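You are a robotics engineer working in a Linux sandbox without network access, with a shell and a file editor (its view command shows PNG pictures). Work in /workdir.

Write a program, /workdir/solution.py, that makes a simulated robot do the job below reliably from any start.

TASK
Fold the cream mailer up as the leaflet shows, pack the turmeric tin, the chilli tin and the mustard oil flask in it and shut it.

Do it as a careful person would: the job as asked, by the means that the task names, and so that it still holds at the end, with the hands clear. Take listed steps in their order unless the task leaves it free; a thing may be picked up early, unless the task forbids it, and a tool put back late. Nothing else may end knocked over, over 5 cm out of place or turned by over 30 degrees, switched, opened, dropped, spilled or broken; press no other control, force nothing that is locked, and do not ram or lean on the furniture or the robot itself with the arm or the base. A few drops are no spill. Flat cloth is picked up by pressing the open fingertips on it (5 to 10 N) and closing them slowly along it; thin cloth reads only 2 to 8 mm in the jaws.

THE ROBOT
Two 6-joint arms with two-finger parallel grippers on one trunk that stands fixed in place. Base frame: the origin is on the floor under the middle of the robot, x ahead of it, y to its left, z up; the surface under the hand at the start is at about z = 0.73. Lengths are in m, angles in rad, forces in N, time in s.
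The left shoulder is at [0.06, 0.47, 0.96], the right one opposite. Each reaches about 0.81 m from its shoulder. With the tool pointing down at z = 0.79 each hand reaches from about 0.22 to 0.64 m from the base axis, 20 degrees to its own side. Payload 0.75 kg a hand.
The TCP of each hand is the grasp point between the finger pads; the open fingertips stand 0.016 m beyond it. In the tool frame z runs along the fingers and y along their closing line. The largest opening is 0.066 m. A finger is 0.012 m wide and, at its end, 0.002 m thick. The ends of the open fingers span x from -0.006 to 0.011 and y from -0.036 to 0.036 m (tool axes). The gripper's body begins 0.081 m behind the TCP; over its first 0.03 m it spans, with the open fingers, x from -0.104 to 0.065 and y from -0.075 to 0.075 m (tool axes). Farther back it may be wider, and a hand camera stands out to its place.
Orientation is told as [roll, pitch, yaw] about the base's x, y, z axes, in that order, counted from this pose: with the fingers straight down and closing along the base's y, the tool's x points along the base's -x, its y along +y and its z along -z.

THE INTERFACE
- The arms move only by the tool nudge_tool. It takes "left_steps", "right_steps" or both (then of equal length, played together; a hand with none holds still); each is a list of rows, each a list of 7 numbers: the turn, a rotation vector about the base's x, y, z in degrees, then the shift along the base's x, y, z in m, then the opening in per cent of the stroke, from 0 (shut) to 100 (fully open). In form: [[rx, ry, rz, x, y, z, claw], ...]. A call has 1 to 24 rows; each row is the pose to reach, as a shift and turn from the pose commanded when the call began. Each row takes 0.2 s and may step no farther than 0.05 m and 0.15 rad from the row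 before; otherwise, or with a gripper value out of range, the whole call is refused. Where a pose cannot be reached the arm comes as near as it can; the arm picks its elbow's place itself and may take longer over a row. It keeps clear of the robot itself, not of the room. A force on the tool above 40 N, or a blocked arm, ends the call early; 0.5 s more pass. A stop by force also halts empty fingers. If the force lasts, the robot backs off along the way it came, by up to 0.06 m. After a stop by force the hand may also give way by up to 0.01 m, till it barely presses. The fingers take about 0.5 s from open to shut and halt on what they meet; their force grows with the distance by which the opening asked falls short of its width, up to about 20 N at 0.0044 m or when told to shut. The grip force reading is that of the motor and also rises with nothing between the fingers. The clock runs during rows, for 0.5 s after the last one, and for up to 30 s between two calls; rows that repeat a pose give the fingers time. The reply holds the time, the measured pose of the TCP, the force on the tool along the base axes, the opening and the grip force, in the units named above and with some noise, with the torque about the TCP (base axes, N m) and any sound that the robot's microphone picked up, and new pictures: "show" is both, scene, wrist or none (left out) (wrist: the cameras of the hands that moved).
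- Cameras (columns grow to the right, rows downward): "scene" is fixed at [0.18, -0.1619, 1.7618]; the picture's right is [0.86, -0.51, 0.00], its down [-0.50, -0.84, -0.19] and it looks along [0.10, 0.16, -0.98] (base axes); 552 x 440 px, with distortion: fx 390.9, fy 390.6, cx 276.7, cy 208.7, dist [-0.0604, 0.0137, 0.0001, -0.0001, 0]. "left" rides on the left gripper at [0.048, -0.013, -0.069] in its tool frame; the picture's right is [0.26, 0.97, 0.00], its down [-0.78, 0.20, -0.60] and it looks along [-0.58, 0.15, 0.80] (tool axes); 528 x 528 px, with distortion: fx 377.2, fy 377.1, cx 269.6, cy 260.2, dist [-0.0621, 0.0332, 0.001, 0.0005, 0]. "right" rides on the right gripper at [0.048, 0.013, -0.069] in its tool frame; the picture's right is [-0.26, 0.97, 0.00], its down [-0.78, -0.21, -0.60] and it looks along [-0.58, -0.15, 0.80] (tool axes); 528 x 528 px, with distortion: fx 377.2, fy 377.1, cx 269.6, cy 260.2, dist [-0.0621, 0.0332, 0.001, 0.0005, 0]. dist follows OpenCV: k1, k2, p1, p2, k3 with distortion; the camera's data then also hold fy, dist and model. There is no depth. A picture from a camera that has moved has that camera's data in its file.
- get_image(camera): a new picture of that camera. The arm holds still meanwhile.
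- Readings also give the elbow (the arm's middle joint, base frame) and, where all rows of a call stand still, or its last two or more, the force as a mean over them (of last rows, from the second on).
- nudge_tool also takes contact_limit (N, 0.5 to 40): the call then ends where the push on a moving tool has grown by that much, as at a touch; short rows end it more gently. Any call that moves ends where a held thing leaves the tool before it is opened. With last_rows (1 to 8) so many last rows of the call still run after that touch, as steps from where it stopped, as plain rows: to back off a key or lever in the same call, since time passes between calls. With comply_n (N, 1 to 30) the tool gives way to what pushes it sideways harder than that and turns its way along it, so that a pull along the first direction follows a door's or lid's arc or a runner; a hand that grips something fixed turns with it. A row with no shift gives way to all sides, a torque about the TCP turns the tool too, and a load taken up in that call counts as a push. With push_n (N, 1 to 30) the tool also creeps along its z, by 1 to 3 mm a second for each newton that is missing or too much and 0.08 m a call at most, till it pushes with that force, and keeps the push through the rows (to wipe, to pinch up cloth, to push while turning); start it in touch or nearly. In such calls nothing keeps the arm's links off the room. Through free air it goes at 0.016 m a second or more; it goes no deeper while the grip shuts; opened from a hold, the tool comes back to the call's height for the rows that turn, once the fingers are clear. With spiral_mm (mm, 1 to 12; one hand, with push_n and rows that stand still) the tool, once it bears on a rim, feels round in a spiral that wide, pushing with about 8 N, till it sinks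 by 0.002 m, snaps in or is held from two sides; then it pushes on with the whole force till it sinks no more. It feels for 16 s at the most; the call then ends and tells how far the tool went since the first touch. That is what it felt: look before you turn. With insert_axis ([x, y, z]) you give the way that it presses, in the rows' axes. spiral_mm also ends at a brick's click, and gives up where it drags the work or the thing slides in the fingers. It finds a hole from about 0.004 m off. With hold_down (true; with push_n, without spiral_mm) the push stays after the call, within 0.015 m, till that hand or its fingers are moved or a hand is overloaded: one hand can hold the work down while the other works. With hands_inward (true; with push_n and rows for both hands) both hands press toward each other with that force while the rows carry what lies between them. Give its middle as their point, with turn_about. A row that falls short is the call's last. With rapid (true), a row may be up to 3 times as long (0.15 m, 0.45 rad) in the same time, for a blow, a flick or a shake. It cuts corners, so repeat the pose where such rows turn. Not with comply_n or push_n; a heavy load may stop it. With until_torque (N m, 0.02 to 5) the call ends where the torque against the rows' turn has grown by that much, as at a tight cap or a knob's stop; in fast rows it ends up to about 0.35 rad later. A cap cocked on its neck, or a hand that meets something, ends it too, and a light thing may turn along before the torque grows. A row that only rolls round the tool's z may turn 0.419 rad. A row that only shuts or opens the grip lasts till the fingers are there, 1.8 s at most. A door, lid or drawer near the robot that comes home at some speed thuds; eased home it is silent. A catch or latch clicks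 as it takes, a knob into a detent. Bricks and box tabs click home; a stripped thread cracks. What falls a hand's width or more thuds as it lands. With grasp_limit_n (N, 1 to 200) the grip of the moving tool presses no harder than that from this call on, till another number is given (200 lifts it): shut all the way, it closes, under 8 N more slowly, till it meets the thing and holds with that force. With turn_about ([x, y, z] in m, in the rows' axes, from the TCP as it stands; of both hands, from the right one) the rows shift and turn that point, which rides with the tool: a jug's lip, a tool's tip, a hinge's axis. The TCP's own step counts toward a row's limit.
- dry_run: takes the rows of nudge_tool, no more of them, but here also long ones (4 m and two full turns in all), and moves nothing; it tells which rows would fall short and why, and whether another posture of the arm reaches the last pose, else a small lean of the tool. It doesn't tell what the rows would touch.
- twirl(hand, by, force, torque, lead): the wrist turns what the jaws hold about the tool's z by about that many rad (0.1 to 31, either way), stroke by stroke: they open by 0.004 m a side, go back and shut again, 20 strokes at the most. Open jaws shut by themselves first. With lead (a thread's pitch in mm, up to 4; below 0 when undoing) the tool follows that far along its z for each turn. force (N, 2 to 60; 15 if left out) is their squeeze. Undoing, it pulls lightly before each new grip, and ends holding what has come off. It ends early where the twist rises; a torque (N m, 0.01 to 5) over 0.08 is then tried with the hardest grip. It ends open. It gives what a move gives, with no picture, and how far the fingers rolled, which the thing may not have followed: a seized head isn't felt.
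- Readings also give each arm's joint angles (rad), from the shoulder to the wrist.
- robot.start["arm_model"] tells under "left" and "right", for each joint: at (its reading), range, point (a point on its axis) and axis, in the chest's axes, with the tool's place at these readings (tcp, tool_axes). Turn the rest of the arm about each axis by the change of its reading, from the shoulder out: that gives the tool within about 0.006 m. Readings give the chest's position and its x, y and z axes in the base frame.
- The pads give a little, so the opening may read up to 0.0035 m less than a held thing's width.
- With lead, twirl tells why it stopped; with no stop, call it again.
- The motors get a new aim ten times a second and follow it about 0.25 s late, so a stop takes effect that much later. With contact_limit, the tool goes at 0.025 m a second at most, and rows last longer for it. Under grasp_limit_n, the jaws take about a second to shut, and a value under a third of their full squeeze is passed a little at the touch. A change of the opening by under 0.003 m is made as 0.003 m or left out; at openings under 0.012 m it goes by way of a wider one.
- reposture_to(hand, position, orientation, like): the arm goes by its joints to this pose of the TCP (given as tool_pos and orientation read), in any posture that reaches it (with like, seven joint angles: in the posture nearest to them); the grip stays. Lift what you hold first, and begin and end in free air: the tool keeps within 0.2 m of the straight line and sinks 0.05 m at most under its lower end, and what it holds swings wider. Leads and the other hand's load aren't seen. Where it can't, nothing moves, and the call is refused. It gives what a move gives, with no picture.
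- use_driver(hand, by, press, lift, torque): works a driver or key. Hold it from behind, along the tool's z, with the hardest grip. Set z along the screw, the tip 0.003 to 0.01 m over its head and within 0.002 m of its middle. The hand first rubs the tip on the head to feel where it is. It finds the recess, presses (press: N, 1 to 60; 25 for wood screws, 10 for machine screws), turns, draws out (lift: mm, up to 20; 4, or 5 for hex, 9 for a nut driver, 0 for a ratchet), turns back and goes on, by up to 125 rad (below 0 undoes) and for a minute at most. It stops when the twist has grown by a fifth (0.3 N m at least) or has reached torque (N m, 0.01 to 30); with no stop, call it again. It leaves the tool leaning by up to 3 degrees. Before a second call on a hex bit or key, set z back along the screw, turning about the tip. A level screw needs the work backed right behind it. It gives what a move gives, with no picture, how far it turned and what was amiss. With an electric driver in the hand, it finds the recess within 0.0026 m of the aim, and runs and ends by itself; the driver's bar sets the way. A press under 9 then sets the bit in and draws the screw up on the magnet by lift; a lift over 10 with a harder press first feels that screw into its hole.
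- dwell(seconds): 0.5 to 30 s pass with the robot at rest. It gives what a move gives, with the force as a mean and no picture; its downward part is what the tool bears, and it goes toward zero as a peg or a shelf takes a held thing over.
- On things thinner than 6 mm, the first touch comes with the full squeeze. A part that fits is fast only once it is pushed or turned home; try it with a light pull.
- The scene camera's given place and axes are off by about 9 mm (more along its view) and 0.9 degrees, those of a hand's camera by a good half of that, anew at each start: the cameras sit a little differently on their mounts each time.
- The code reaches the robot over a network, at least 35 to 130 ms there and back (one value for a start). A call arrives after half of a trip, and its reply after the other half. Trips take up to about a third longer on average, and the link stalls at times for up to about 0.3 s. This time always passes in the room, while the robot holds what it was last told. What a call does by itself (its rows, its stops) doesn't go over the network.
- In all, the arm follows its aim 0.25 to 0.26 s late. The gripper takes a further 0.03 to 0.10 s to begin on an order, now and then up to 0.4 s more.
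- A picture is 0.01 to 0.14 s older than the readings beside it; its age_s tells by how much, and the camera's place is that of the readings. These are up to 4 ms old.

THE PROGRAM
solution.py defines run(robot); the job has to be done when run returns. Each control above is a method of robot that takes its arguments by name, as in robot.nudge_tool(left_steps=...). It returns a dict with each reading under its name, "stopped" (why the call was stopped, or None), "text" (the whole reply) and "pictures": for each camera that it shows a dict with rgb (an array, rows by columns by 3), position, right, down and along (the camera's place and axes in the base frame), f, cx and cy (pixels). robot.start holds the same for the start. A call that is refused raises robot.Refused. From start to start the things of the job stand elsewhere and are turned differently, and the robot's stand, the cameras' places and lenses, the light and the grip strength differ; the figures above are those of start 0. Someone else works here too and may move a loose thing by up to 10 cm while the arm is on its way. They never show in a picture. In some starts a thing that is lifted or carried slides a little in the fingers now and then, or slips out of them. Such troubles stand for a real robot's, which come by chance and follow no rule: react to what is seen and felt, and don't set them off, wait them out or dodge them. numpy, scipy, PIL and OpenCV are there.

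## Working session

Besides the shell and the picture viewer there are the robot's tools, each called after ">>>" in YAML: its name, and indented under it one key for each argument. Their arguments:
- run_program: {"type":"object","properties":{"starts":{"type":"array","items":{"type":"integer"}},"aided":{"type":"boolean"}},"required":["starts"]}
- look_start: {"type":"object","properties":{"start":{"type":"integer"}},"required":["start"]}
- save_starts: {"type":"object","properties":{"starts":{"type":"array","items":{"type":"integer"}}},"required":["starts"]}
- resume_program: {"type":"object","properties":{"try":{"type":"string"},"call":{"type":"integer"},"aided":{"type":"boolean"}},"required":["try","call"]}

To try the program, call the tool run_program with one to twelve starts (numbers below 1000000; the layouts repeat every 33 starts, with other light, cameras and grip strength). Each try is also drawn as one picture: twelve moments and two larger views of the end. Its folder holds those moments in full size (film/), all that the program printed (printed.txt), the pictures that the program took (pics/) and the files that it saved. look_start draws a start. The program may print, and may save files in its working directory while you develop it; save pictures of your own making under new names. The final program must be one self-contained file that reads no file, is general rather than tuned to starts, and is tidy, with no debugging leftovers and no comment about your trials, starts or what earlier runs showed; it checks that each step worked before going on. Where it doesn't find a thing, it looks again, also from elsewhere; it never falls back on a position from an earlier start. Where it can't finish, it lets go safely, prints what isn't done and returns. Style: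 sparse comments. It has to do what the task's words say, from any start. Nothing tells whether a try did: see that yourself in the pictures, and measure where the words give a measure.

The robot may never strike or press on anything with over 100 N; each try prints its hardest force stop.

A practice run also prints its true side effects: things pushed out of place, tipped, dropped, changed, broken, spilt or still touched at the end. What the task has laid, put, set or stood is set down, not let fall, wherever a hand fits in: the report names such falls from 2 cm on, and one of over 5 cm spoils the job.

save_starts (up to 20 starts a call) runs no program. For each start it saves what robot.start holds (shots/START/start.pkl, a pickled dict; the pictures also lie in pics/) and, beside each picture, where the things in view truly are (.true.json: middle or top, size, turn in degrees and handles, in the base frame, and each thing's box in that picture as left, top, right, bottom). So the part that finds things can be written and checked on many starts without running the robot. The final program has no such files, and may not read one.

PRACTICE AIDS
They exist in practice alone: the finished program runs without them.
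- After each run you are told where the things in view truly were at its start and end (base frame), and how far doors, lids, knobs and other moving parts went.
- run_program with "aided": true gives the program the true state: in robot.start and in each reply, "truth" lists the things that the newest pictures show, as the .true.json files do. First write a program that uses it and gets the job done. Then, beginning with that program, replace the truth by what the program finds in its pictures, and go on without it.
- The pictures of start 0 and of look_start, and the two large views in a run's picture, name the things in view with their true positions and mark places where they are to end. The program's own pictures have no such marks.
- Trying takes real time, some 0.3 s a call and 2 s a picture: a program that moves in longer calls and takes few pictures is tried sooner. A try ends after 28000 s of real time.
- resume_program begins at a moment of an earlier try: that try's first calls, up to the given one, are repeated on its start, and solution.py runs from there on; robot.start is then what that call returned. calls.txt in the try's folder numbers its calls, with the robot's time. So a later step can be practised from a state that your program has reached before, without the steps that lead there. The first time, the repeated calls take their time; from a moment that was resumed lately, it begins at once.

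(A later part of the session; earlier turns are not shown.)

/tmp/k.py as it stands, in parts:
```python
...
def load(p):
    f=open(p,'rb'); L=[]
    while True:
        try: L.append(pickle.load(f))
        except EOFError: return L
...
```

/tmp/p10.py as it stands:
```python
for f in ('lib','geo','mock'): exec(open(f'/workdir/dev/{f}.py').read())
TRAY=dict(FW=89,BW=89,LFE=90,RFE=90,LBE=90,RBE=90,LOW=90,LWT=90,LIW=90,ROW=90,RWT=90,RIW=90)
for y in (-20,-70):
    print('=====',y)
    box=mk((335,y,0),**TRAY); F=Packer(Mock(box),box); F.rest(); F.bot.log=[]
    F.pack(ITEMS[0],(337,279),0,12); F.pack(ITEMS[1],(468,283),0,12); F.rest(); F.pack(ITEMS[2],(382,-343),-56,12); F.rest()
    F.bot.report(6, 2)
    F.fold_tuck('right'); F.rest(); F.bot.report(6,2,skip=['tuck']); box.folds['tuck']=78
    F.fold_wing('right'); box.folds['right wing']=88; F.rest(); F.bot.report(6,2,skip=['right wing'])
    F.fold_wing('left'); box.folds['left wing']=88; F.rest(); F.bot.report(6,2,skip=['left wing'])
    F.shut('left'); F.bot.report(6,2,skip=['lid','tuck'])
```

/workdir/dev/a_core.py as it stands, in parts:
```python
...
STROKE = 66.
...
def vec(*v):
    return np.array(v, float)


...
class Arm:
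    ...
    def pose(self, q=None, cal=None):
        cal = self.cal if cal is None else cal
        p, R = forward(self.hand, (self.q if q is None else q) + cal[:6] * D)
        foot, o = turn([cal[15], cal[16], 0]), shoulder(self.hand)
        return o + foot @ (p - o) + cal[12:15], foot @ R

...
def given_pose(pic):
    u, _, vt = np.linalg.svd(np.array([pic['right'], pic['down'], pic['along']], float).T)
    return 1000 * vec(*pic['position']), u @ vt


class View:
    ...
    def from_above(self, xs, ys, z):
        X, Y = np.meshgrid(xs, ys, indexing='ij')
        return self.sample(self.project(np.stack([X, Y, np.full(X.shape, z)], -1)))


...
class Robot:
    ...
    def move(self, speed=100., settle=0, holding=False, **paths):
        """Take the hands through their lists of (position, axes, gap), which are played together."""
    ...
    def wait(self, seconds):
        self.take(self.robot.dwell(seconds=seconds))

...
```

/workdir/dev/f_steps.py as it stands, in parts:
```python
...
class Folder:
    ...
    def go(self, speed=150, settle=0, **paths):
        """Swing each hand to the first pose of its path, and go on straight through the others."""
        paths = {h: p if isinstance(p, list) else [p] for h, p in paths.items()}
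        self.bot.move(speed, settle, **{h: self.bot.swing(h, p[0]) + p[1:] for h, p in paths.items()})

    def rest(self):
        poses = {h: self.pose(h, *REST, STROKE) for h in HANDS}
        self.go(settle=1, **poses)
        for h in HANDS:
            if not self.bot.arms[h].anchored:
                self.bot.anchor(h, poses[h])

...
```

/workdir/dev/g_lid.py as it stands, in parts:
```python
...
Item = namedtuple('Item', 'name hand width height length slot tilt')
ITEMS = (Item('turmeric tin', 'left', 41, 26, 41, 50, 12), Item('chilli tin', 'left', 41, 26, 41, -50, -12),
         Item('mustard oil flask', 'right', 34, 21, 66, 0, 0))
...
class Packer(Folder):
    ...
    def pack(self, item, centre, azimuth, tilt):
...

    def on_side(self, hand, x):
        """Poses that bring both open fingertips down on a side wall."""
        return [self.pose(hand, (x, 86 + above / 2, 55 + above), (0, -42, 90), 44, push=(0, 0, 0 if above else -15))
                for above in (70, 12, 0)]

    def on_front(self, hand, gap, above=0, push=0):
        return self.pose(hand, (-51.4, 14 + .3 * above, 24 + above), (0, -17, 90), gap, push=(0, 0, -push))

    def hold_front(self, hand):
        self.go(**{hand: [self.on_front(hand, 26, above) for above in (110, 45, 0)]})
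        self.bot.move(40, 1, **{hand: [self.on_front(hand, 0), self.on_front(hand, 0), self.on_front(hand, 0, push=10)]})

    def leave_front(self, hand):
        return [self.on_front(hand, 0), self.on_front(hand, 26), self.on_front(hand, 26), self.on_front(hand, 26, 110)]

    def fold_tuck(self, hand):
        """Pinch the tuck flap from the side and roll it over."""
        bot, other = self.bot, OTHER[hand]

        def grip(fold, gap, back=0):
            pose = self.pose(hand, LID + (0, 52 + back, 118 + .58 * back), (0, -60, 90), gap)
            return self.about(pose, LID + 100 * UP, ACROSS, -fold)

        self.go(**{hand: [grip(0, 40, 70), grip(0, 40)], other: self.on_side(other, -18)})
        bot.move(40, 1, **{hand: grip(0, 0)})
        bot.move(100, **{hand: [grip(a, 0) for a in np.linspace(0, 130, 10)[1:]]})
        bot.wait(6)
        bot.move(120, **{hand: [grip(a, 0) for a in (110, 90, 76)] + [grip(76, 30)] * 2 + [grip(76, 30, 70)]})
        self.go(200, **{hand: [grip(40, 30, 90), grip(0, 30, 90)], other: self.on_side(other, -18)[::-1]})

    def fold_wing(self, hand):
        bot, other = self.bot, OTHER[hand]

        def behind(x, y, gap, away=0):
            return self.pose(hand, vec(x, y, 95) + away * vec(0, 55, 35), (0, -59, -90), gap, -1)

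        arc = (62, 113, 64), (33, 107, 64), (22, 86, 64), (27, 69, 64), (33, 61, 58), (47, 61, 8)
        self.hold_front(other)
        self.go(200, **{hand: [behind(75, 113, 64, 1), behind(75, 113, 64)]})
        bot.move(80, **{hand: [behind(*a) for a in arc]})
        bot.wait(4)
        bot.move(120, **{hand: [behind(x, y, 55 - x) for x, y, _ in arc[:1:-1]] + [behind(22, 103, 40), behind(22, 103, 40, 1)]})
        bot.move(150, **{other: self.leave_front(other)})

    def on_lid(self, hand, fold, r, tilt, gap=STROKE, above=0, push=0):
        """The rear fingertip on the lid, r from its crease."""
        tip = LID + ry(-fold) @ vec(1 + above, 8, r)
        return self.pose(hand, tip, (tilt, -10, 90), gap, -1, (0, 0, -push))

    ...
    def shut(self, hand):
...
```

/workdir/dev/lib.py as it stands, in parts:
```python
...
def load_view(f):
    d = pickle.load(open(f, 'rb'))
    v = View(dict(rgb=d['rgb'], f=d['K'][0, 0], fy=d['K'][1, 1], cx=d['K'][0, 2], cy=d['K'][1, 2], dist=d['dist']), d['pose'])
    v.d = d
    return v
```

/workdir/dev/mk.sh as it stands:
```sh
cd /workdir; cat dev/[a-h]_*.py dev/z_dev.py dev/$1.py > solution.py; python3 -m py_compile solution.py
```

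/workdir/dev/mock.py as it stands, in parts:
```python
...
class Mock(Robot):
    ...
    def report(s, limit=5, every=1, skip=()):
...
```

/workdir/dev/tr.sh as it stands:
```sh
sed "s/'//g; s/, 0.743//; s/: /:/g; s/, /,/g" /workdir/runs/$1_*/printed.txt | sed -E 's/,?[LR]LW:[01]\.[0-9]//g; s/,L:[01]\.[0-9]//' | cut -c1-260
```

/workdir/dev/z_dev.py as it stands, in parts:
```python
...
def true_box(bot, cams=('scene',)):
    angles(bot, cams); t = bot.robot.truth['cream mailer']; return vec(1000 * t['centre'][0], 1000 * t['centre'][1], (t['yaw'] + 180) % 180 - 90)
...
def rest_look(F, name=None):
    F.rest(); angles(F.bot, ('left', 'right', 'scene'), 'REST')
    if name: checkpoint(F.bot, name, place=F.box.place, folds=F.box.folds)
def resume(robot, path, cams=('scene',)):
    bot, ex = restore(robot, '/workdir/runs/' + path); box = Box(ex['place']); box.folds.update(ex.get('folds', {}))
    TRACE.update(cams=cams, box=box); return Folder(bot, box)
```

```bash
cd /workdir && python3 - <<'E'
s=open('dev/g_lid.py').read()
s=s.replace("41, 50, 12), Item('chilli tin', 'left', 41, 26, 41, -50, -12)","41, 49, 12), Item('chilli tin', 'left', 41, 26, 41, -49, -12)")
s=s.replace("""    def on_side(self, hand, x):
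        \"\"\"Poses that bring both open fingertips down on a side wall.\"\"\"
        return [self.pose(hand, (x, 86 + above / 2, 55 + above), (0, -42, 90), 44,""","""    def on_side(self, hand):
        \"\"\"Poses that bring both open fingertips down on a side wall.\"\"\"
        return [self.pose(hand, (-23, 86 + above / 2, 55 + above), (0, -42, 90), 38,""").replace("self.on_side(other, -18)","self.on_side(other)")
a=s.index("    def on_front("); b=s.index("    def fold_tuck")
s=s[:a]+'''    def on_front(self, hand, gap, above=0, push=0):
        """Astride the front wall; the open hand stands forward, clear of the tuck flap."""
        return self.pose(hand, (-51.4 - max(gap / 2 - 6, 0), 10 + .3 * above, 24 + above), (0, -17, 90), gap, push=(0, 0, -push))

    def hold_front(self, hand):
        self.go(**{hand: [self.on_front(hand, STROKE, above) for above in (110, 45, 0)]})
        self.bot.move(50, 1, **{hand: [self.on_front(hand, gap) for gap in (12, 0, 0)] + [self.on_front(hand, 0, push=10)]})

    def leave_front(self, hand):
        self.bot.move(60, **{hand: [self.on_front(hand, gap) for gap in (0, 14, 14, STROKE)]})
        self.bot.move(150, **{hand: self.on_front(hand, STROKE, 110)})

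'''+s[b:]
s=s.replace("        bot.move(150, **{other: self.leave_front(other)})","        self.leave_front(other)")
s=s.replace("(tilt, -10, 90), gap, -1, (0, 0, -push))","(tilt, -10, -90), gap, 1, (0, 0, -push))").replace("vec(1 + above, 8, r)","vec(1 + above, 20, r)")
open('dev/g_lid.py','w').write(s)
E
python3 /tmp/p10.py | sed -E 's/;? ?-?[0-9]+ [LR]:f[+-]1\/(left|right) (outer|top|inner|front ear)@[0-9]+//g; s/;? ?-?[0-9]+ [LR]:f[+-]1\/front@[0-9]+//g' | grep -vE 'q6 [0-9.]+ *$' | cut -c1-250
```

```text
===== -20
time 90.2 calls 27
  JUMP 32 right [-0.05  0.02 -0.1  -0.26  0.01  0.37]
  JUMP 32 right [-0.04  0.04 -0.1  -0.21  0.06  0.33]
28 fold_tuck (9) q5 0.49 q6 1.52; 3 L:rail/left wing@8
29 fold_tuck (3) q5 0.49 q6 1.03; 3 L:rail/left wing@0
30 fold_tuck (27) q5 0.49 q6 2.13; 3 R:f-1/right wing@26; 3 L:rail/left wing@0
31 fold_tuck (17) q5 0.49 q6 2.05; 3 L:rail/left wing@0; 6 R:f-1/right wing@0
32 fold_tuck (10) q5 0.49 q6 1.32; 3 L:rail/left wing@0
time 115.2 calls 33
37 fold_wing (10) q5 0.65 q6 2.48; 2 R:f-1/lid@9; 5 R:f+1/lid@9
38 fold_wing (8) q5 0.65 q6 2.48; 2 R:f-1/lid@0; 5 R:f+1/lid@0
time 144.1 calls 41
43 hold_front (7) q5 0.55 q6 2.42; 6 R:rail/right wing@2
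44 fold_wing (26) q5 0.58 q6 2.39; 6 R:rail/right wing@0
45 fold_wing (10) q5 0.58 q6 2.39; 2 L:f+1/lid@9; 5 L:f-1/lid@9; 6 R:rail/right wing@0
46 fold_wing (8) q5 0.58 q6 2.39; 2 L:f+1/lid@0; 5 L:f-1/lid@0; 6 R:rail/right wing@0
47 leave_front (6) q5 0.54 q6 2.44; 6 R:rail/right wing@0
time 172.9 calls 49
57 shut (10) q5 0.62 q6 1.22 -11 L:rail/tuck@9
58 shut (4) q5 0.62 q6 1.22 -14 L:rail/tuck@0
59 shut (2) q5 0.62 q6 1.22 -8 L:rail/tuck@0
60 shut (7) q5 0.62 q6 1.22 -8 L:rail/tuck@0
time 199.3 calls 60
===== -70
time 93.6 calls 27
  JUMP 32 right [-0.03  0.02 -0.1  -0.21  0.02  0.33]
28 fold_tuck (9) q5 0.45 q6 1.66; 3 L:rail/left wing@8
29 fold_tuck (3) q5 0.45 q6 1.22; 3 L:rail/left wing@0
30 fold_tuck (27) q5 0.45 q6 2.16; 3 R:f-1/right wing@26; 3 L:rail/left wing@0
31 fold_tuck (17) q5 0.45 q6 2.08; 3 L:rail/left wing@0; 6 R:f-1/right wing@0
32 fold_tuck (10) q5 0.45 q6 1.48; 3 L:rail/left wing@0
time 118.6 calls 33
37 fold_wing (10) q5 0.77 q6 2.58; 2 R:f-1/lid@9; 5 R:f+1/lid@9
38 fold_wing (8) q5 0.77 q6 2.58; 2 R:f-1/lid@0; 5 R:f+1/lid@0
time 147.5 calls 41
43 hold_front (7) q5 0.47 q6 2.28; 6 R:rail/right wing@2
44 fold_wing (26) q5 0.50 q6 2.25; 6 R:rail/right wing@0
45 fold_wing (10) q5 0.50 q6 2.25; 2 L:f+1/lid@9; 5 L:f-1/lid@9; 6 R:rail/right wing@0
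46 fold_wing (8) q5 0.50 q6 2.30; 2 L:f+1/lid@0; 5 L:f-1/lid@0; 6 R:rail/right wing@0
47 leave_front (6) q5 0.46 q6 2.30; 6 R:rail/right wing@0
time 176.9 calls 49
  LEANED left [362. -50. 975.] None
  LEANED left [362. -51. 975.] [ 1.01  0.91  0.36  0.09  1.66 -0.54]
57 shut (10) q5 0.70 q6 1.11 -11 L:rail/tuck@9
58 shut (4) q5 0.70 q6 1.11 -14 L:rail/tuck@0
59 shut (2) q5 0.70 q6 1.11 -8 L:rail/tuck@0
60 shut (7) q5 0.70 q6 1.11 -8 L:rail/tuck@0
time 203.5 calls 60
```

```bash
cd /workdir && sed -i 's/(0, -42, 90), 38/(0, -46, 90), 38/' dev/g_lid.py && sed -i 's/return Folder(bot, box)/return Packer(bot, box)/' dev/z_dev.py && cat > dev/e9.py <<'E'
def true_item(bot, name):
    t = bot.robot.truth[name]; print(name, t['centre'], t['yaw'], t['tilt']); return vec(*t['centre']) * 1000, t['yaw']
def run(robot):
    F = resume(robot, '048_start0/ck_f.pkl', ['scene'])
    bot = F.bot
    F.box.place = true_box(F.bot)
    F.pack(ITEMS[0], (337, 279), 0, 12); F.box.place = true_box(F.bot)
    F.pack(ITEMS[1], (468, 283), 0, 12); rest_look(F); F.box.place = true_box(F.bot)
    F.pack(ITEMS[2], (382, -343), 34, 12); rest_look(F, 'g')
    for i in ITEMS: true_item(bot, i.name)
E
sh dev/mk.sh e9; python3 - <<'E'
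import json,glob
T=json.load(open(glob.glob('/workdir/shots/0/pics/*scene*.true.json')[0])); T=T if isinstance(T,list) else T['things']
print([t for t in T if t['name']=='cream mailer'])
for f in ('lib','geo','mock'): exec(open(f'/workdir/dev/{f}.py').read())
v=load_view('/workdir/runs/048_start0/views/221_scene.pkl')
import pickle
S=pickle.load(open('/workdir/shots/0/start.pkl','rb')); p=S['pictures']['scene']; v=View(p,given_pose(p))
top=v.from_above(382+np.linspace(70,-70,420), -343+np.linspace(70,-70,420), 760)
cv2.imwrite('/tmp/a.png',np.clip(top[...,::-1],0,255).astype(np.uint8))
E
```

```text
[{'name': 'cream mailer', 'centre': [0.348, -0.02, 0.743], 'size': [0.181, 0.102, 0.002], 'yaw': -90.0, 'tilt': 0, 'foot_top_z': [0.742, 0.744], 'box': [271, 163, 332, 239]}]
```

View /tmp/a.png

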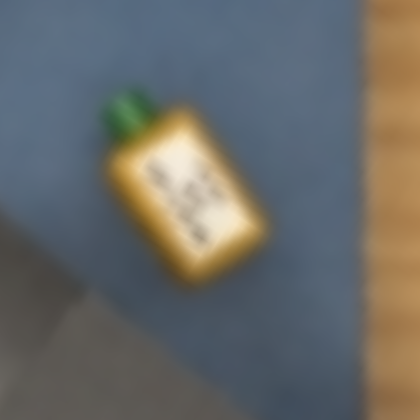

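```bash
cd /workdir && sed -i 's/(382, -343), 34, 12/(382, -343), -146, 12/' dev/e9.py && sh dev/mk.sh e9 && cat > /tmp/p11.py <<'E'
for f in ('lib','geo','mock'): exec(open(f'/workdir/dev/{f}.py').read())
TRAY=dict(FW=89,BW=89,LFE=90,RFE=90,LBE=90,RBE=90,LOW=90,LWT=90,LIW=90,ROW=90,RWT=90,RIW=90)
box=mk((330,-20,-2),**TRAY); F=Packer(Mock(box),box); F.rest(); F.bot.log=[]
F.pack(ITEMS[0],(337,279),0,12); F.pack(ITEMS[1],(468,283),0,12); F.rest(); F.pack(ITEMS[2],(382,-343),-146,12); F.rest()
F.bot.report(12, 1)
E
python3 /tmp/p11.py | cut -c1-200
```

```text
6 pack (12) q5 0.62 q6 2.21 10 L:cam/tuck@11
7 pack (6) q5 0.67 q6 1.96 9 L:cam/tuck@1; 9 L:cam/lid@1; 10 L:f+1/front@5; 12 L:f-1/front@5
8 pack (4) q5 0.67 q6 1.92 4 L:f-1/left inner@3; 4 L:f-1/left top@3; 6 L:f-1/left front ear@3; 8 L:f-1/left outer@3; 9 L:f-1/left back ear@3; 10 L:cam/lid@0; 10 L:f+1/front@3
9 pack (11) q5 0.67 q6 2.14 7 L:f-1/left inner@0; 7 L:f-1/left top@0; 9 L:cam/lid@2; 9 L:cam/tuck@2; 10 L:f-1/left front ear@0; 11 L:f-1/left outer@0; 12 L:f-1/left back ear@0
14 pack (19) q5 0.67 q6 2.51 11 L:cam/tuck@18
15 pack (6) q5 0.67 q6 1.95 8 L:cam/lid@4; 9 L:cam/tuck@0; 10 L:f-1/front@5; 12 L:f+1/front@5
16 pack (4) q5 0.67 q6 1.93 4 L:f+1/right inner@3; 4 L:f+1/right top@3; 6 L:f+1/right front ear@3; 8 L:f+1/right outer@3; 9 L:f+1/right back ear@3; 10 L:cam/lid@0; 10 L:f-1/front@3
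17 pack (16) q5 0.67 q6 2.14 7 L:f+1/right inner@0; 7 L:f+1/right top@0; 9 L:cam/lid@0; 9 L:cam/tuck@2; 10 L:f+1/right front ear@0; 11 L:f+1/right outer@0; 12 L:f+1/right back ear@0
23 pack (35) q5 0.66 q6 2.05 11 R:cam/tuck@34
24 pack (6) q5 0.70 q6 1.88 9 R:cam/lid@4; 10 R:f+1/front@5; 10 R:f-1/front@5; 11 R:cam/tuck@1
25 pack (3) q5 0.70 q6 1.84 9 R:cam/lid@0; 10 R:f+1/front@0; 10 R:f-1/front@0
26 pack (14) q5 0.70 q6 2.09 9 R:cam/lid@0; 10 R:cam/tuck@2
time 91.2 calls 27
```

>>> resume_program:
  try: "048_start0"
  call: 221
  aided: true

```text
start 0: the program ran to its end; ended at 406 s after 63 calls; force stops 0; side effects: none; picture: runs/049_start0/film.png
truly, at the start (base frame, m): cream mailer middle [0.348, -0.02, 0.743], turned -90.0 degrees; turmeric tin middle [0.337, 0.279, 0.755], turned 24.0 degrees; cream mailer inside top [0.352, -0.02, 0.744], turned -90.0 degrees; chilli tin middle [0.468, 0.283, 0.755], turned 62.0 degrees; mustard oil flask middle [0.382, -0.343, 0.752], turned 34.0 degrees; cream mailer left inner wall middle [0.348, 0.153, 0.743], turned to -0.0 degrees (shut 90.0, open 0.0); cream mailer left wall top middle [0.348, 0.125, 0.743], turned to -0.0 degrees (shut 90.0, open 0.0); cream mailer left outer wall middle [0.348, 0.097, 0.743], turned to 0.0 degrees (shut 90.0, open 0.0); cream mailer right outer wall middle [0.348, -0.137, 0.743], turned to 0.0 degrees (shut 90.0, open 0.0); cream mailer left front ear middle [0.273, 0.09, 0.743], turned to -0.0 degrees (shut 90.0, open 0.0); cream mailer right wall top middle [0.348, -0.165, 0.743], turned to -0.0 degrees (shut 90.0, open 0.0); cream mailer right front ear middle [0.273, -0.13, 0.743], turned to -0.0 degrees (shut 90.0, open 0.0); cream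 mailer right inner wall middle [0.348, -0.193, 0.743], turned to -0.0 degrees (shut 90.0, open 0.0); cream mailer right back ear middle [0.423, -0.13, 0.743], turned to 0.0 degrees (shut 90.0, open 0.0); cream mailer left back ear middle [0.423, 0.09, 0.743], turned to 0.0 degrees (shut 90.0, open 0.0); cream mailer front wall middle [0.271, -0.02, 0.743], turned to 0.0 degrees (shut 90.0, open 0.0)
truly, at the end (base frame, m): cream mailer middle [0.33, -0.02, 0.743], turned -92.0 degrees; turmeric tin middle [0.314, 0.334, 0.755], turned 24.0 degrees; cream mailer inside top [0.334, -0.02, 0.744], turned -92.0 degrees; chilli tin middle [0.322, -0.077, 0.757], turned 60.0 degrees; mustard oil flask middle [0.327, -0.021, 0.754], turned 178.0 degrees; cream mailer left lid wing middle [0.385, 0.08, 0.846], turned to 1.3 degrees (shut 90.0, open 0.0); cream mailer right lid wing middle [0.379, -0.123, 0.846], turned to 1.2 degrees (shut 90.0, open 0.0); cream mailer right wall top middle [0.327, -0.108, 0.795], turned to 90.5 degrees (shut 90.0, open 0.0); cream mailer left wall top middle [0.333, 0.069, 0.795], turned to 90.2 degrees (shut 90.0, open 0.0); cream mailer right outer wall middle [0.327, -0.111, 0.769], turned to 89.5 degrees (shut 90.0, open 0.0); cream mailer tuck flap middle [0.384, -0.021, 0.918], turned to 0.0 degrees (shut 90.0, open 0.0); cream mailer left outer wall middle [0.333, 0.071, 0.769], turned to 89.5 degrees (shut 90.0, open 0.0); cream mailer left inner wall middle [0.333, 0.066, 0.77], turned to 89.0 degrees (shut 90.0, open 0.0); cream mailer lid middle [0.383, -0.021, 0.845], turned to -0.2 degrees (shut 90.0, open 0.0); cream mailer front wall middle [0.279, -0.018, 0.769], turned to 89.2 degrees (shut 90.0, open 0.0); cream mailer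 back wall middle [0.381, -0.021, 0.769], turned to 89.3 degrees (shut 90.0, open 0.0)
truly, parts that move: cream mailer left inner wall turns from 90 (shut) to 0 (open) degrees: -0 at the start, -0 to 105.4 on the way, 89 at the end; cream mailer left wall top turns from 90 (shut) to 0 (open) degrees: -0 at the start, -0.1 to 102.7 on the way, 90.2 at the end; cream mailer left outer wall turns from 90 (shut) to 0 (open) degrees: 0 at the start, 0 to 90.5 on the way, 89.5 at the end; cream mailer right outer wall turns from 90 (shut) to 0 (open) degrees: 0 at the start, 0 to 90.6 on the way, 89.5 at the end; cream mailer left front ear turns from 90 (shut) to 0 (open) degrees: -0 at the start, -0 to 92 on the way, 89.4 at the end; cream mailer right wall top turns from 90 (shut) to 0 (open) degrees: -0 at the start, -0 to 95.3 on the way, 90.5 at the end; cream mailer right front ear turns from 90 (shut) to 0 (open) degrees: -0 at the start, -0 to 93.1 on the way, 89.4 at the end; cream mailer right inner wall turns from 90 (shut) to 0 (open) degrees: -0 at the start, -0.1 to 106.7 on the way, 88.7 at the end
.33, -0.02, 0.743] -92.0 0 {'BW': 89.2, 'FW': 89.1, 'LIW': 89.0, 'LLW': 1.3, 'LOW': 89.5, 'LWT': 90.2, 'RBE': 89.4, 'RFE': 89.4, 'RIW': 88.7, 'RLW': 1.2, 'ROW': 89.5, 'RWT': 90.5}
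 [262] box [0.33, -0.02, 0.743] -92.0 0 {'BW': 89.2, 'FW': 89.1, 'LIW': 89.0, 'LLW': 1.3, 'LOW': 89.5, 'LWT': 90.2, 'RLW': 1.2, 'ROW': 89.5, 'RWT': 90.5}
pack t375 L [-19,137,169] g64 F[4,-2,0] R [64,322,98] g66 F[-4,-2,0]  [264] box [0.33, -0.02, 0.743] -92.0 0 {'BW': 89.2, 'FW': 89.1, 'LIW': 89.0, 'LLW': 1.3, 'LOW': 89.5, 'LWT': 90.2, 'RLW': 1.2, 'ROW': 89.5, 'RWT': 90.5}
pack t377 L [-19,137,169] g64 F[3,-2,-1] R [64,322,8] g66 F[1,0,2]  [266] box [0.33, -0.02, 0.743] -92.0 0 {'BW': 89.2, 'FW': 89.1, 'LIW': 89.0, 'LLW': 1.3, 'LOW': 89.5, 'LWT': 90.2, 'RLW': 1.2, 'ROW': 89.5, 'RWT': 90.5}
pack t379 L [-20,137,169] g64 F[2,-2,-1] R [64,323,8] g33 F[2,0,9]  [268] box [0.33, -0.02, 0.743] -92.0 0 {'BW': 89.2, 'FW': 89.1, 'LIW': 89.0, 'LLW': 1.3, 'LOW': 89.5, 'LWT': 90.2, 'RLW': 1.2, 'ROW': 89.5, 'RWT': 90.5}
pack t380 L [-20,137,169] g64 F[1,-1,-1] R [62,322,78] g33 F[0,0,-3]  [270] box [0.33, -0.02, 0.743] -92.0 0 {'BW': 89.2, 'FW': 89.1, 'LIW': 89.0, 'LLW': 1.3, 'LOW': 89.5, 'LWT': 90.2, 'RLW': 1.2, 'ROW': 89.5, 'RWT': 90.5}
pack t388 L [-19,137,171] g64 F[2,-1,-1] R [-3,2,81] g33 F[-2,-5,0]  [273] box [0.33, -0.02, 0.743] -92.0 0 {'BW': 89.2, 'FW': 89.1, 'LIW': 89.0, 'LLW': 1.3, 'LOW': 89.5, 'LWT': 90.2, 'RLW': 1.2, 'ROW': 89.5, 'RWT': 90.5}
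pack t391 L [-19,137,171] g64 F[1,-1,-2] R [-3,1,10] g33 F[-1,-2,6]  [275] box [0.33, -0.02, 0.743] -92.0 0 {'BW': 89.2, 'FW': 89.2, 'LIW': 89.0, 'LLW': 1.3, 'LOW': 89.5, 'LWT': 90.2, 'RLW': 1.2, 'ROW': 89.5, 'RWT': 90.5}
pack t393 L [-19,137,171] g64 F[0,0,-2] R [-3,0,9] g42 F[-2,-3,2]  [277] box [0.33, -0.02, 0.743] -92.0 0 {'BW': 89.3, 'FW': 89.2, 'LIW': 89.0, 'LLW': 1.3, 'LOW': 89.5, 'LWT': 90.2, 'RLW': 1.2, 'ROW': 89.5, 'RWT': 90.5}
pack t396 L [-19,137,171] g64 F[2,0,-1] R [-24,148,149] g42 F[2,3,0]  [279] box [0.33, -0.02, 0.743] -92.0 0 {'BW': 89.3, 'FW': 89.2, 'LIW': 89.0, 'LLW': 1.3, 'LOW': 89.5, 'LWT': 90.2, 'RLW': 1.2, 'ROW': 89.5, 'RWT': 90.5}
rest t406 L [-19,137,172] g64 F[0,-1,0] R [-19,135,169] g66 F[3,3,-1] [281]
REST [284] box [0.33, -0.02, 0.743] -92.0 0 {'BW': 89.3, 'FW': 89.2, 'LIW': 89.0, 'LLW': 1.3, 'LOW': 89.5, 'LWT': 90.2, 'RLW': 1.2, 'ROW': 89.5, 'RWT': 90.5}
checkpoint g at call 284
turmeric tin [0.314, 0.334, 0.755] 24.0 0
chilli tin [0.322, -0.077, 0.757] 60.0 0
mustard oil flask [0.327, -0.021, 0.754] 178.0 0
```

```bash
cd /workdir && sh dev/tr.sh 049 | sed -E 's/\{.*//' | sed -n 10,22p; python3 - <<'E'
import pickle,glob
for f in sorted(glob.glob('/workdir/runs/049_start0/views/*scene.pkl')):
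    t=pickle.load(open(f,'rb'))['truth']
    print(f[-13:-10], *[(k[:3],t[k]['centre'],t[k]['tilt']) for k in ('turmeric tin','chilli tin','mustard oil flask') if k in t])
E
cat > dev/e9.py <<'E'
def run(robot):
    F = resume(robot, '049_start0/ck_g.pkl', ['scene'])
    bot = F.bot
    F.box.place = true_box(F.bot)
    F.fold_tuck('right'); rest_look(F, 'h'); F.box.place = true_box(F.bot)
    F.fold_wing('right'); rest_look(F, 'i'); F.box.place = true_box(F.bot)
    F.fold_wing('left'); rest_look(F, 'j')
E
sh dev/mk.sh e9
```

```text
 [240] box [0.33,-0.02] -92.0 0 
pack t342 L [126,307,100] g64 F[-4,2,0] R [-14,135,171] g66 F[1,1,-1]  [242] box [0.33,-0.02] -92.0 0 
pack t344 L [129,308,9] g64 F[1,-1,2] R [-14,135,171] g66 F[1,0,-2]  [244] box [0.33,-0.02] -92.0 0 
pack t347 L [128,308,9] g39 F[0,-1,7] R [-14,135,171] g66 F[1,0,-1]  [246] box [0.33,-0.02] -92.0 0 
pack t348 L [128,309,77] g39 F[-1,0,-4] R [-14,135,171] g66 F[1,1,0]  [248] box [0.33,-0.02] -92.0 0 
pack t353 L [-3,-47,86] g39 F[-2,7,-1] R [-14,135,172] g66 F[1,1,0]  [250] box [0.33,-0.02] -92.0 0 
pack t355 L [-5,-47,14] g39 F[-1,2,8] R [-14,135,172] g66 F[2,1,0]  [252] box [0.33,-0.02] -92.0 0 
pack t357 L [-5,-47,12] g49 F[-2,4,2] R [-14,135,172] g66 F[1,1,-1]  [254] box [0.33,-0.02] -92.0 0 
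pack t360 L [-25,150,149] g49 F[2,-4,0] R [-14,135,172] g66 F[1,0,0]  [256] box [0.33,-0.02] -92.0 0 
rest t370 L [-19,136,169] g64 F[3,-2,-1] R [-21,135,169] g66 F[2,1,-1] [258]
REST [261] box [0.33,-0.02] -92.0 0 
 [262] box [0.33,-0.02] -92.0 0 
pack t375 L [-19,137,169] g64 F[4,-2,0] R [64,322,98] g66 F[-4,-2,0]  [264] box [0.33,-0.02] -92.0 0 
222 ('tur', [0.337, 0.279, 0.755], 0) ('chi', [0.468, 0.283, 0.755], 0) ('mus', [0.382, -0.343, 0.752], 0)
225 ('tur', [0.337, 0.279, 0.755], 0) ('chi', [0.468, 0.283, 0.755], 0) ('mus', [0.382, -0.343, 0.752], 0)
227 ('tur', [0.314, 0.334, 0.755], 0) ('chi', [0.468, 0.283, 0.755], 0) ('mus', [0.382, -0.343, 0.752], 0)
229 ('tur', [0.314, 0.334, 0.755], 0) ('chi', [0.468, 0.283, 0.755], 0) ('mus', [0.382, -0.343, 0.752], 0)
231 ('tur', [0.314, 0.334, 0.755], 0) ('chi', [0.468, 0.283, 0.755], 0) ('mus', [0.382, -0.343, 0.752], 0)
233 ('tur', [0.314, 0.334, 0.755], 0) ('chi', [0.468, 0.283, 0.755], 0) ('mus', [0.382, -0.343, 0.752], 0)
235 ('tur', [0.314, 0.334, 0.755], 0) ('chi', [0.468, 0.283, 0.755], 0) ('mus', [0.382, -0.343, 0.752], 0)
237 ('tur', [0.314, 0.334, 0.755], 0) ('chi', [0.468, 0.283, 0.755], 0) ('mus', [0.382, -0.343, 0.752], 0)
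239 ('tur', [0.314, 0.334, 0.755], 0) ('chi', [0.468, 0.283, 0.755], 0) ('mus', [0.382, -0.343, 0.752], 0)
240 ('tur', [0.314, 0.334, 0.755], 0) ('chi', [0.468, 0.283, 0.755], 0) ('mus', [0.382, -0.343, 0.752], 0)
242 ('tur', [0.314, 0.334, 0.755], 0) ('chi', [0.468, 0.283, 0.755], 0) ('mus', [0.382, -0.343, 0.752], 0)
244 ('tur', [0.314, 0.334, 0.755], 0) ('chi', [0.468, 0.283, 0.755], 0) ('mus', [0.382, -0.343, 0.752], 0)
246 ('tur', [0.314, 0.334, 0.755], 0) ('mus', [0.382, -0.343, 0.752], 0)
248 ('tur', [0.314, 0.334, 0.755], 0) ('mus', [0.382, -0.343, 0.752], 0)
250 ('tur', [0.314, 0.334, 0.755], 0) ('mus', [0.382, -0.343, 0.752], 0)
252 ('tur', [0.314, 0.334, 0.755], 0) ('mus', [0.382, -0.343, 0.752], 0)
254 ('tur', [0.314, 0.334, 0.755], 0) ('mus', [0.382, -0.343, 0.752], 0)
256 ('tur', [0.314, 0.334, 0.755], 0) ('chi', [0.322, -0.068, 0.757], 0) ('mus', [0.382, -0.343, 0.752], 0)
261 ('tur', [0.314, 0.334, 0.755], 0) ('chi', [0.322, -0.068, 0.757], 0) ('mus', [0.382, -0.343, 0.752], 0)
262 ('tur', [0.314, 0.334, 0.755], 0) ('chi', [0.322, -0.068, 0.757], 0) ('mus', [0.382, -0.343, 0.752], 0)
264 ('tur', [0.314, 0.334, 0.755], 0) ('chi', [0.322, -0.068, 0.757], 0) ('mus', [0.382, -0.343, 0.752], 0)
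266 ('tur', [0.314, 0.334, 0.755], 0) ('chi', [0.322, -0.068, 0.757], 0) ('mus', [0.382, -0.343, 0.752], 0)
268 ('tur', [0.314, 0.334, 0.755], 0) ('chi', [0.322, -0.068, 0.757], 0) ('mus', [0.383, -0.345, 0.752], 0)
270 ('tur', [0.314, 0.334, 0.755], 0) ('chi', [0.322, -0.068, 0.757], 0) ('mus', [0.382, -0.344, 0.823], 0)
273 ('tur', [0.314, 0.334, 0.755], 0) ('chi', [0.322, -0.068, 0.757], 0) ('mus', [0.328, -0.022, 0.826], 0)
275 ('tur', [0.314, 0.334, 0.755], 0) ('chi', [0.322, -0.068, 0.757], 0) ('mus', [0.327, -0.022, 0.755], 1)
277 ('tur', [0.314, 0.334, 0.755], 0) ('chi', [0.322, -0.077, 0.757], 0) ('mus', [0.327, -0.021, 0.754], 0)
279 ('tur', [0.314, 0.334, 0.755], 0) ('chi', [0.322, -0.077, 0.757], 0) ('mus', [0.327, -0.021, 0.754], 0)
284 ('tur', [0.314, 0.334, 0.755], 0) ('chi', [0.322, -0.077, 0.757], 0) ('mus', [0.327, -0.021, 0.754], 0)
```

>>> resume_program:
  try: "049_start0"
  call: 284
  aided: true

```text
start 0: the program ran to its end; ended at 495 s after 64 calls; force stops 0; side effects: none; picture: runs/050_start0/film.png
truly, at the start (base frame, m): cream mailer middle [0.348, -0.02, 0.743], turned -90.0 degrees; turmeric tin middle [0.337, 0.279, 0.755], turned 24.0 degrees; cream mailer inside top [0.352, -0.02, 0.744], turned -90.0 degrees; chilli tin middle [0.468, 0.283, 0.755], turned 62.0 degrees; mustard oil flask middle [0.382, -0.343, 0.752], turned 34.0 degrees; cream mailer left inner wall middle [0.348, 0.153, 0.743], turned to -0.0 degrees (shut 90.0, open 0.0); cream mailer left wall top middle [0.348, 0.125, 0.743], turned to -0.0 degrees (shut 90.0, open 0.0); cream mailer left outer wall middle [0.348, 0.097, 0.743], turned to 0.0 degrees (shut 90.0, open 0.0); cream mailer right outer wall middle [0.348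, -0.137, 0.743], turned to 0.0 degrees (shut 90.0, open 0.0); cream mailer left front ear middle [0.273, 0.09, 0.743], turned to -0.0 degrees (shut 90.0, open 0.0); cream mailer right wall top middle [0.348, -0.165, 0.743], turned to -0.0 degrees (shut 90.0, open 0.0); cream mailer right front ear middle [0.273, -0.13, 0.743], turned to -0.0 degrees (shut 90.0, open 0.0); cream mailer right inner wall middle [0.348, -0.193, 0.743], turned to -0.0 degrees (shut 90.0, open 0.0); cream mailer right back ear middle [0.423, -0.13, 0.743], turned to 0.0 degrees (shut 90.0, open 0.0); cream mailer left back ear middle [0.423, 0.09, 0.743], turned to 0.0 degrees (shut 90.0, open 0.0); cream mailer front wall middle [0.271, -0.02, 0.743], turned to 0.0 degrees (shut 90.0, open 0.0)
truly, at the end (base frame, m): cream mailer middle [0.341, -0.026, 0.743], turned -91.0 degrees; turmeric tin middle [0.314, 0.334, 0.755], turned 24.0 degrees; cream mailer inside top [0.345, -0.026, 0.744], turned -91.0 degrees; chilli tin middle [0.339, -0.084, 0.757], turned 61.0 degrees; mustard oil flask middle [0.342, -0.027, 0.754], turned 177.0 degrees; cream mailer left lid wing middle [0.377, 0.054, 0.847], turned to 97.3 degrees (shut 90.0, open 0.0); cream mailer right lid wing middle [0.374, -0.107, 0.847], turned to 96.2 degrees (shut 90.0, open 0.0); cream mailer left wall top middle [0.342, 0.063, 0.795], turned to 90.2 degrees (shut 90.0, open 0.0); cream mailer right wall top middle [0.339, -0.114, 0.795], turned to 90.2 degrees (shut 90.0, open 0.0); cream mailer tuck flap middle [0.374, -0.026, 0.901], turned to 75.5 degrees (shut 90.0, open 0.0); cream mailer left outer wall middle [0.342, 0.065, 0.769], turned to 89.5 degrees (shut 90.0, open 0.0); cream mailer right outer wall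 middle [0.339, -0.117, 0.769], turned to 89.5 degrees (shut 90.0, open 0.0); cream mailer left inner wall middle [0.342, 0.06, 0.77], turned to 89.0 degrees (shut 90.0, open 0.0); cream mailer lid middle [0.394, -0.027, 0.845], turned to -1.1 degrees (shut 90.0, open 0.0); cream mailer front wall middle [0.289, -0.025, 0.769], turned to 89.7 degrees (shut 90.0, open 0.0); cream mailer back wall middle [0.392, -0.027, 0.769], turned to 89.2 degrees (shut 90.0, open 0.0)
truly, parts that move: cream mailer left inner wall turns from 90 (shut) to 0 (open) degrees: -0 at the start, -0 to 89 on the way, 89 at the end; cream mailer left wall top turns from 90 (shut) to 0 (open) degrees: -0 at the start, -0 to 90.2 on the way, 90.2 at the end; cream mailer left outer wall turns from 90 (shut) to 0 (open) degrees: 0 at the start, 0 to 90.5 on the way, 89.5 at the end; cream mailer right outer wall turns from 90 (shut) to 0 (open) degrees: 0 at the start, 0 to 89.5 on the way, 89.5 at the end; cream mailer left front ear turns from 90 (shut) to 0 (open) degrees: -0 at the start, -0 to -0 on the way, -0 at the end; cream mailer right wall top turns from 90 (shut) to 0 (open) degrees: -0 at the start, -0 to 90.5 on the way, 90.2 at the end; cream mailer right front ear turns from 90 (shut) to 0 (open) degrees: -0 at the start, -0 to -0 on the way, -0 at the end; cream mailer right inner wall turns from 90 (shut) to 0 (open) degrees: -0 at the start, -0 to -0 on the way, -0 at the end
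89.5, 'RWT': 90.4, 'TF': 75.7}
checkpoint i at call 325
 [326] box [0.339, -0.024, 0.743] -91.0 0 {'BW': 89.3, 'FW': 89.5, 'LIW': 89.0, 'LLW': 1.2, 'LOW': 89.5, 'LWT': 90.2, 'L': -1.0, 'RLW': 96.3, 'ROW': 89.5, 'RWT': 90.4, 'TF': 75.7}
hold_front t467 L [-26,135,167] g66 F[2,-2,-1] R [-79,7,26] g66 F[-1,-3,2]  [328] box [0.339, -0.024, 0.743] -91.0 0 {'BW': 89.3, 'FW': 89.5, 'LIW': 89.0, 'LLW': 1.2, 'LOW': 89.5, 'LWT': 90.2, 'L': -1.0, 'RLW': 96.3, 'ROW': 89.5, 'RWT': 90.4, 'TF': 75.7}
hold_front t469 L [-26,135,168] g66 F[1,-2,-1] R [-51,9,26] g1 F[-1,3,14]  [330] box [0.341, -0.025, 0.743] -91.0 0 {'BW': 89.5, 'FW': 89.9, 'LIW': 89.0, 'LLW': 1.2, 'LOW': 89.5, 'LWT': 90.2, 'L': -0.7, 'RLW': 96.2, 'ROW': 89.5, 'RWT': 90.3}
fold_wing t476 L [75,115,95] g66 F[-3,3,2] R [-51,10,25] g1 F[1,3,14]  [333] box [0.341, -0.025, 0.743] -91.0 0 {'BW': 89.5, 'FW': 89.9, 'LIW': 89.0, 'LLW': 1.2, 'LOW': 89.5, 'LWT': 90.2, 'L': -0.7, 'RLW': 96.2, 'ROW': 89.5, 'RWT': 90.3}
fold_wing t478 L [47,62,94] g8 F[4,-3,-3] R [-51,10,25] g1 F[1,1,14]  [335] box [0.341, -0.025, 0.743] -91.0 0 {'BW': 88.8, 'FW': 89.6, 'LIW': 89.0, 'LLW': 168.2, 'LOW': 89.5, 'LWT': 90.2, 'L': -1.9, 'RLW': 96.2, 'ROW': 89.5, 'RWT': 90.2, 'TF': 75.5}
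fold_wing t483 L [47,62,94] g8 F[2,-3,-3] R [-51,10,26] g1 F[0,1,16]  [337] box [0.341, -0.025, 0.743] -91.0 0 {'BW': 88.8, 'FW': 89.7, 'LIW': 89.0, 'LLW': 168.1, 'LOW': 89.5, 'LWT': 90.2, 'L': -1.9, 'RLW': 96.2, 'ROW': 89.5, 'RWT': 90.2, 'TF': 75.5}
fold_wing t485 L [23,161,129] g40 F[4,-2,-2] R [-51,10,26] g1 F[0,1,15]  [339] box [0.341, -0.026, 0.743] -91.0 0 {'BW': 89.2, 'FW': 89.6, 'LIW': 89.0, 'LLW': 97.3, 'LOW': 89.5, 'LWT': 90.2, 'L': -1.1, 'RLW': 96.2, 'ROW': 89.5, 'RWT': 90.2}
leave_fron t487 L [23,161,129] g40 F[3,-3,-2] R [-78,10,23] g66 F[3,4,-2]  [341] box [0.341, -0.026, 0.743] -91.0 0 {'BW': 89.2, 'FW': 89.7, 'LIW': 89.0, 'LLW': 97.3, 'LOW': 89.5, 'LWT': 90.2, 'L': -1.1, 'RLW': 96.2, 'ROW': 89.5, 'RWT': 90.2}
leave_fron t488 L [22,162,129] g40 F[3,-2,-3] R [-78,43,132] g66 F[1,1,-2]  [343] box [0.341, -0.026, 0.743] -91.0 0 {'BW': 89.2, 'FW': 89.7, 'LIW': 89.0, 'LLW': 97.3, 'LOW': 89.5, 'LWT': 90.2, 'L': -1.1, 'RLW': 96.2, 'ROW': 89.5, 'RWT': 90.2, 'TF': 75.5}
rest t495 L [-19,136,168] g65 F[5,-2,-2] R [-20,134,169] g66 F[3,3,-1] [345]
REST [348] box [0.341, -0.026, 0.743] -91.0 0 {'BW': 89.2, 'FW': 89.7, 'LIW': 89.0, 'LLW': 97.3, 'LOW': 89.5, 'LWT': 90.2, 'L': -1.1, 'RLW': 96.2, 'ROW': 89.5, 'RWT': 90.2, 'TF': 75.5}
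checkpoint j at call 348
```

```bash
cd /workdir && sh dev/tr.sh 050 | sed -E 's/,?[LR](IW|OW|WT|BE|FE):[0-9.]+//g; s/BW:[0-9.]+,FW:[0-9.]+,?//' | sed -n 1,20p; cat > dev/e9.py <<'E'
def run(robot):
    F = resume(robot, '050_start0/ck_j.pkl', ['scene', 'right'])
    bot = F.bot
    F.box.place = true_box(F.bot)
    F.shut('left'); rest_look(F, 'k'); bot.wait(10)
E
sh dev/mk.sh e9
```

```text
 [285] box [0.33,-0.02] -92.0 0 {}
fold_tuck t409 L [-24,92,52] g37 F[-7,10,20] R [54,52,172] g40 F[-2,-3,0]  [287] box [0.331,-0.022] -92.0 0 {}
fold_tuck t410 L [-24,91,52] g37 F[-6,11,19] R [54,52,171] g1 F[-4,-3,1]  [289] box [0.332,-0.022] -92.0 0 {TF:1.0}
fold_tuck t417 L [-23,90,52] g37 F[-5,8,17] R [41,52,142] g1 F[-2,-5,3]  [292] box [0.334,-0.024,0.744] -91.0 1 {TF:128.5}
fold_tuck t424 L [-22,90,53] g37 F[-3,7,18] R [42,52,142] g1 F[0,-5,3]  [294] box [0.335,-0.025,0.744] -90.0 1 {TF:129.0}
fold_tuck t428 L [-23,89,52] g38 F[-2,4,16] R [-6,122,168] g30 F[1,2,-4]  [296] box [0.336,-0.025] -90.0 0 {TF:76.0}
fold_tuck t431 L [-23,121,124] g38 F[2,-3,-2] R [53,142,223] g30 F[-3,0,1]  [298] box [0.336,-0.025] -90.0 0 {TF:76.0}
rest t433 L [-19,137,168] g66 F[0,-1,-3] R [-21,135,168] g66 F[4,2,-1] [299]
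REST [302] box [0.336,-0.025] -90.0 0 {TF:76.0}
checkpoint h at call 302
 [303] box [0.336,-0.025] -90.0 0 {TF:76.0}
hold_front t436 L [-77,10,25] g66 F[-2,4,0] R [-32,128,168] g66 F[2,2,-2]  [305] box [0.336,-0.025] -90.0 0 {TF:76.0}
hold_front t438 L [-50,10,25] g1 F[0,-4,14] R [-33,128,168] g66 F[2,2,-1]  [307] box [0.34,-0.025] -91.0 0 {TF:75.9}
fold_wing t445 L [-50,11,25] g1 F[1,-4,16] R [74,112,95] g66 F[-3,-2,1]  [310] box [0.34,-0.024] -91.0 0 {TF:75.9}
fold_wing t447 L [-50,11,25] g1 F[1,-2,14] R [49,61,94] g8 F[3,0,-2]  [312] box [0.34,-0.024] -91.0 0 {L:-1.5,RLW:166.3,TF:75.7}
fold_wing t452 L [-50,11,25] g1 F[1,-2,15] R [47,61,94] g8 F[3,2,-2]  [314] box [0.34,-0.024] -91.0 0 {L:-1.4,RLW:165.7,TF:75.7}
fold_wing t454 L [-50,11,25] g1 F[1,-2,15] R [22,158,128] g40 F[3,1,-2]  [316] box [0.339,-0.024] -91.0 0 {L:-1.0,RLW:96.3,TF:75.7}
leave_fron t456 L [-77,11,24] g66 F[3,-5,-2] R [22,159,128] g40 F[3,3,-3]  [318] box [0.339,-0.024] -91.0 0 {L:-1.0,RLW:96.3,TF:75.7}
leave_fron t457 L [-79,43,133] g66 F[3,-4,-1] R [22,159,128] g40 F[2,2,-2]  [320] box [0.339,-0.024] -91.0 0 {L:-1.0,RLW:96.3,TF:75.7}
rest t464 L [-20,136,167] g66 F[3,-2,-2] R [-19,135,169] g66 F[3,3,-1] [322]
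```

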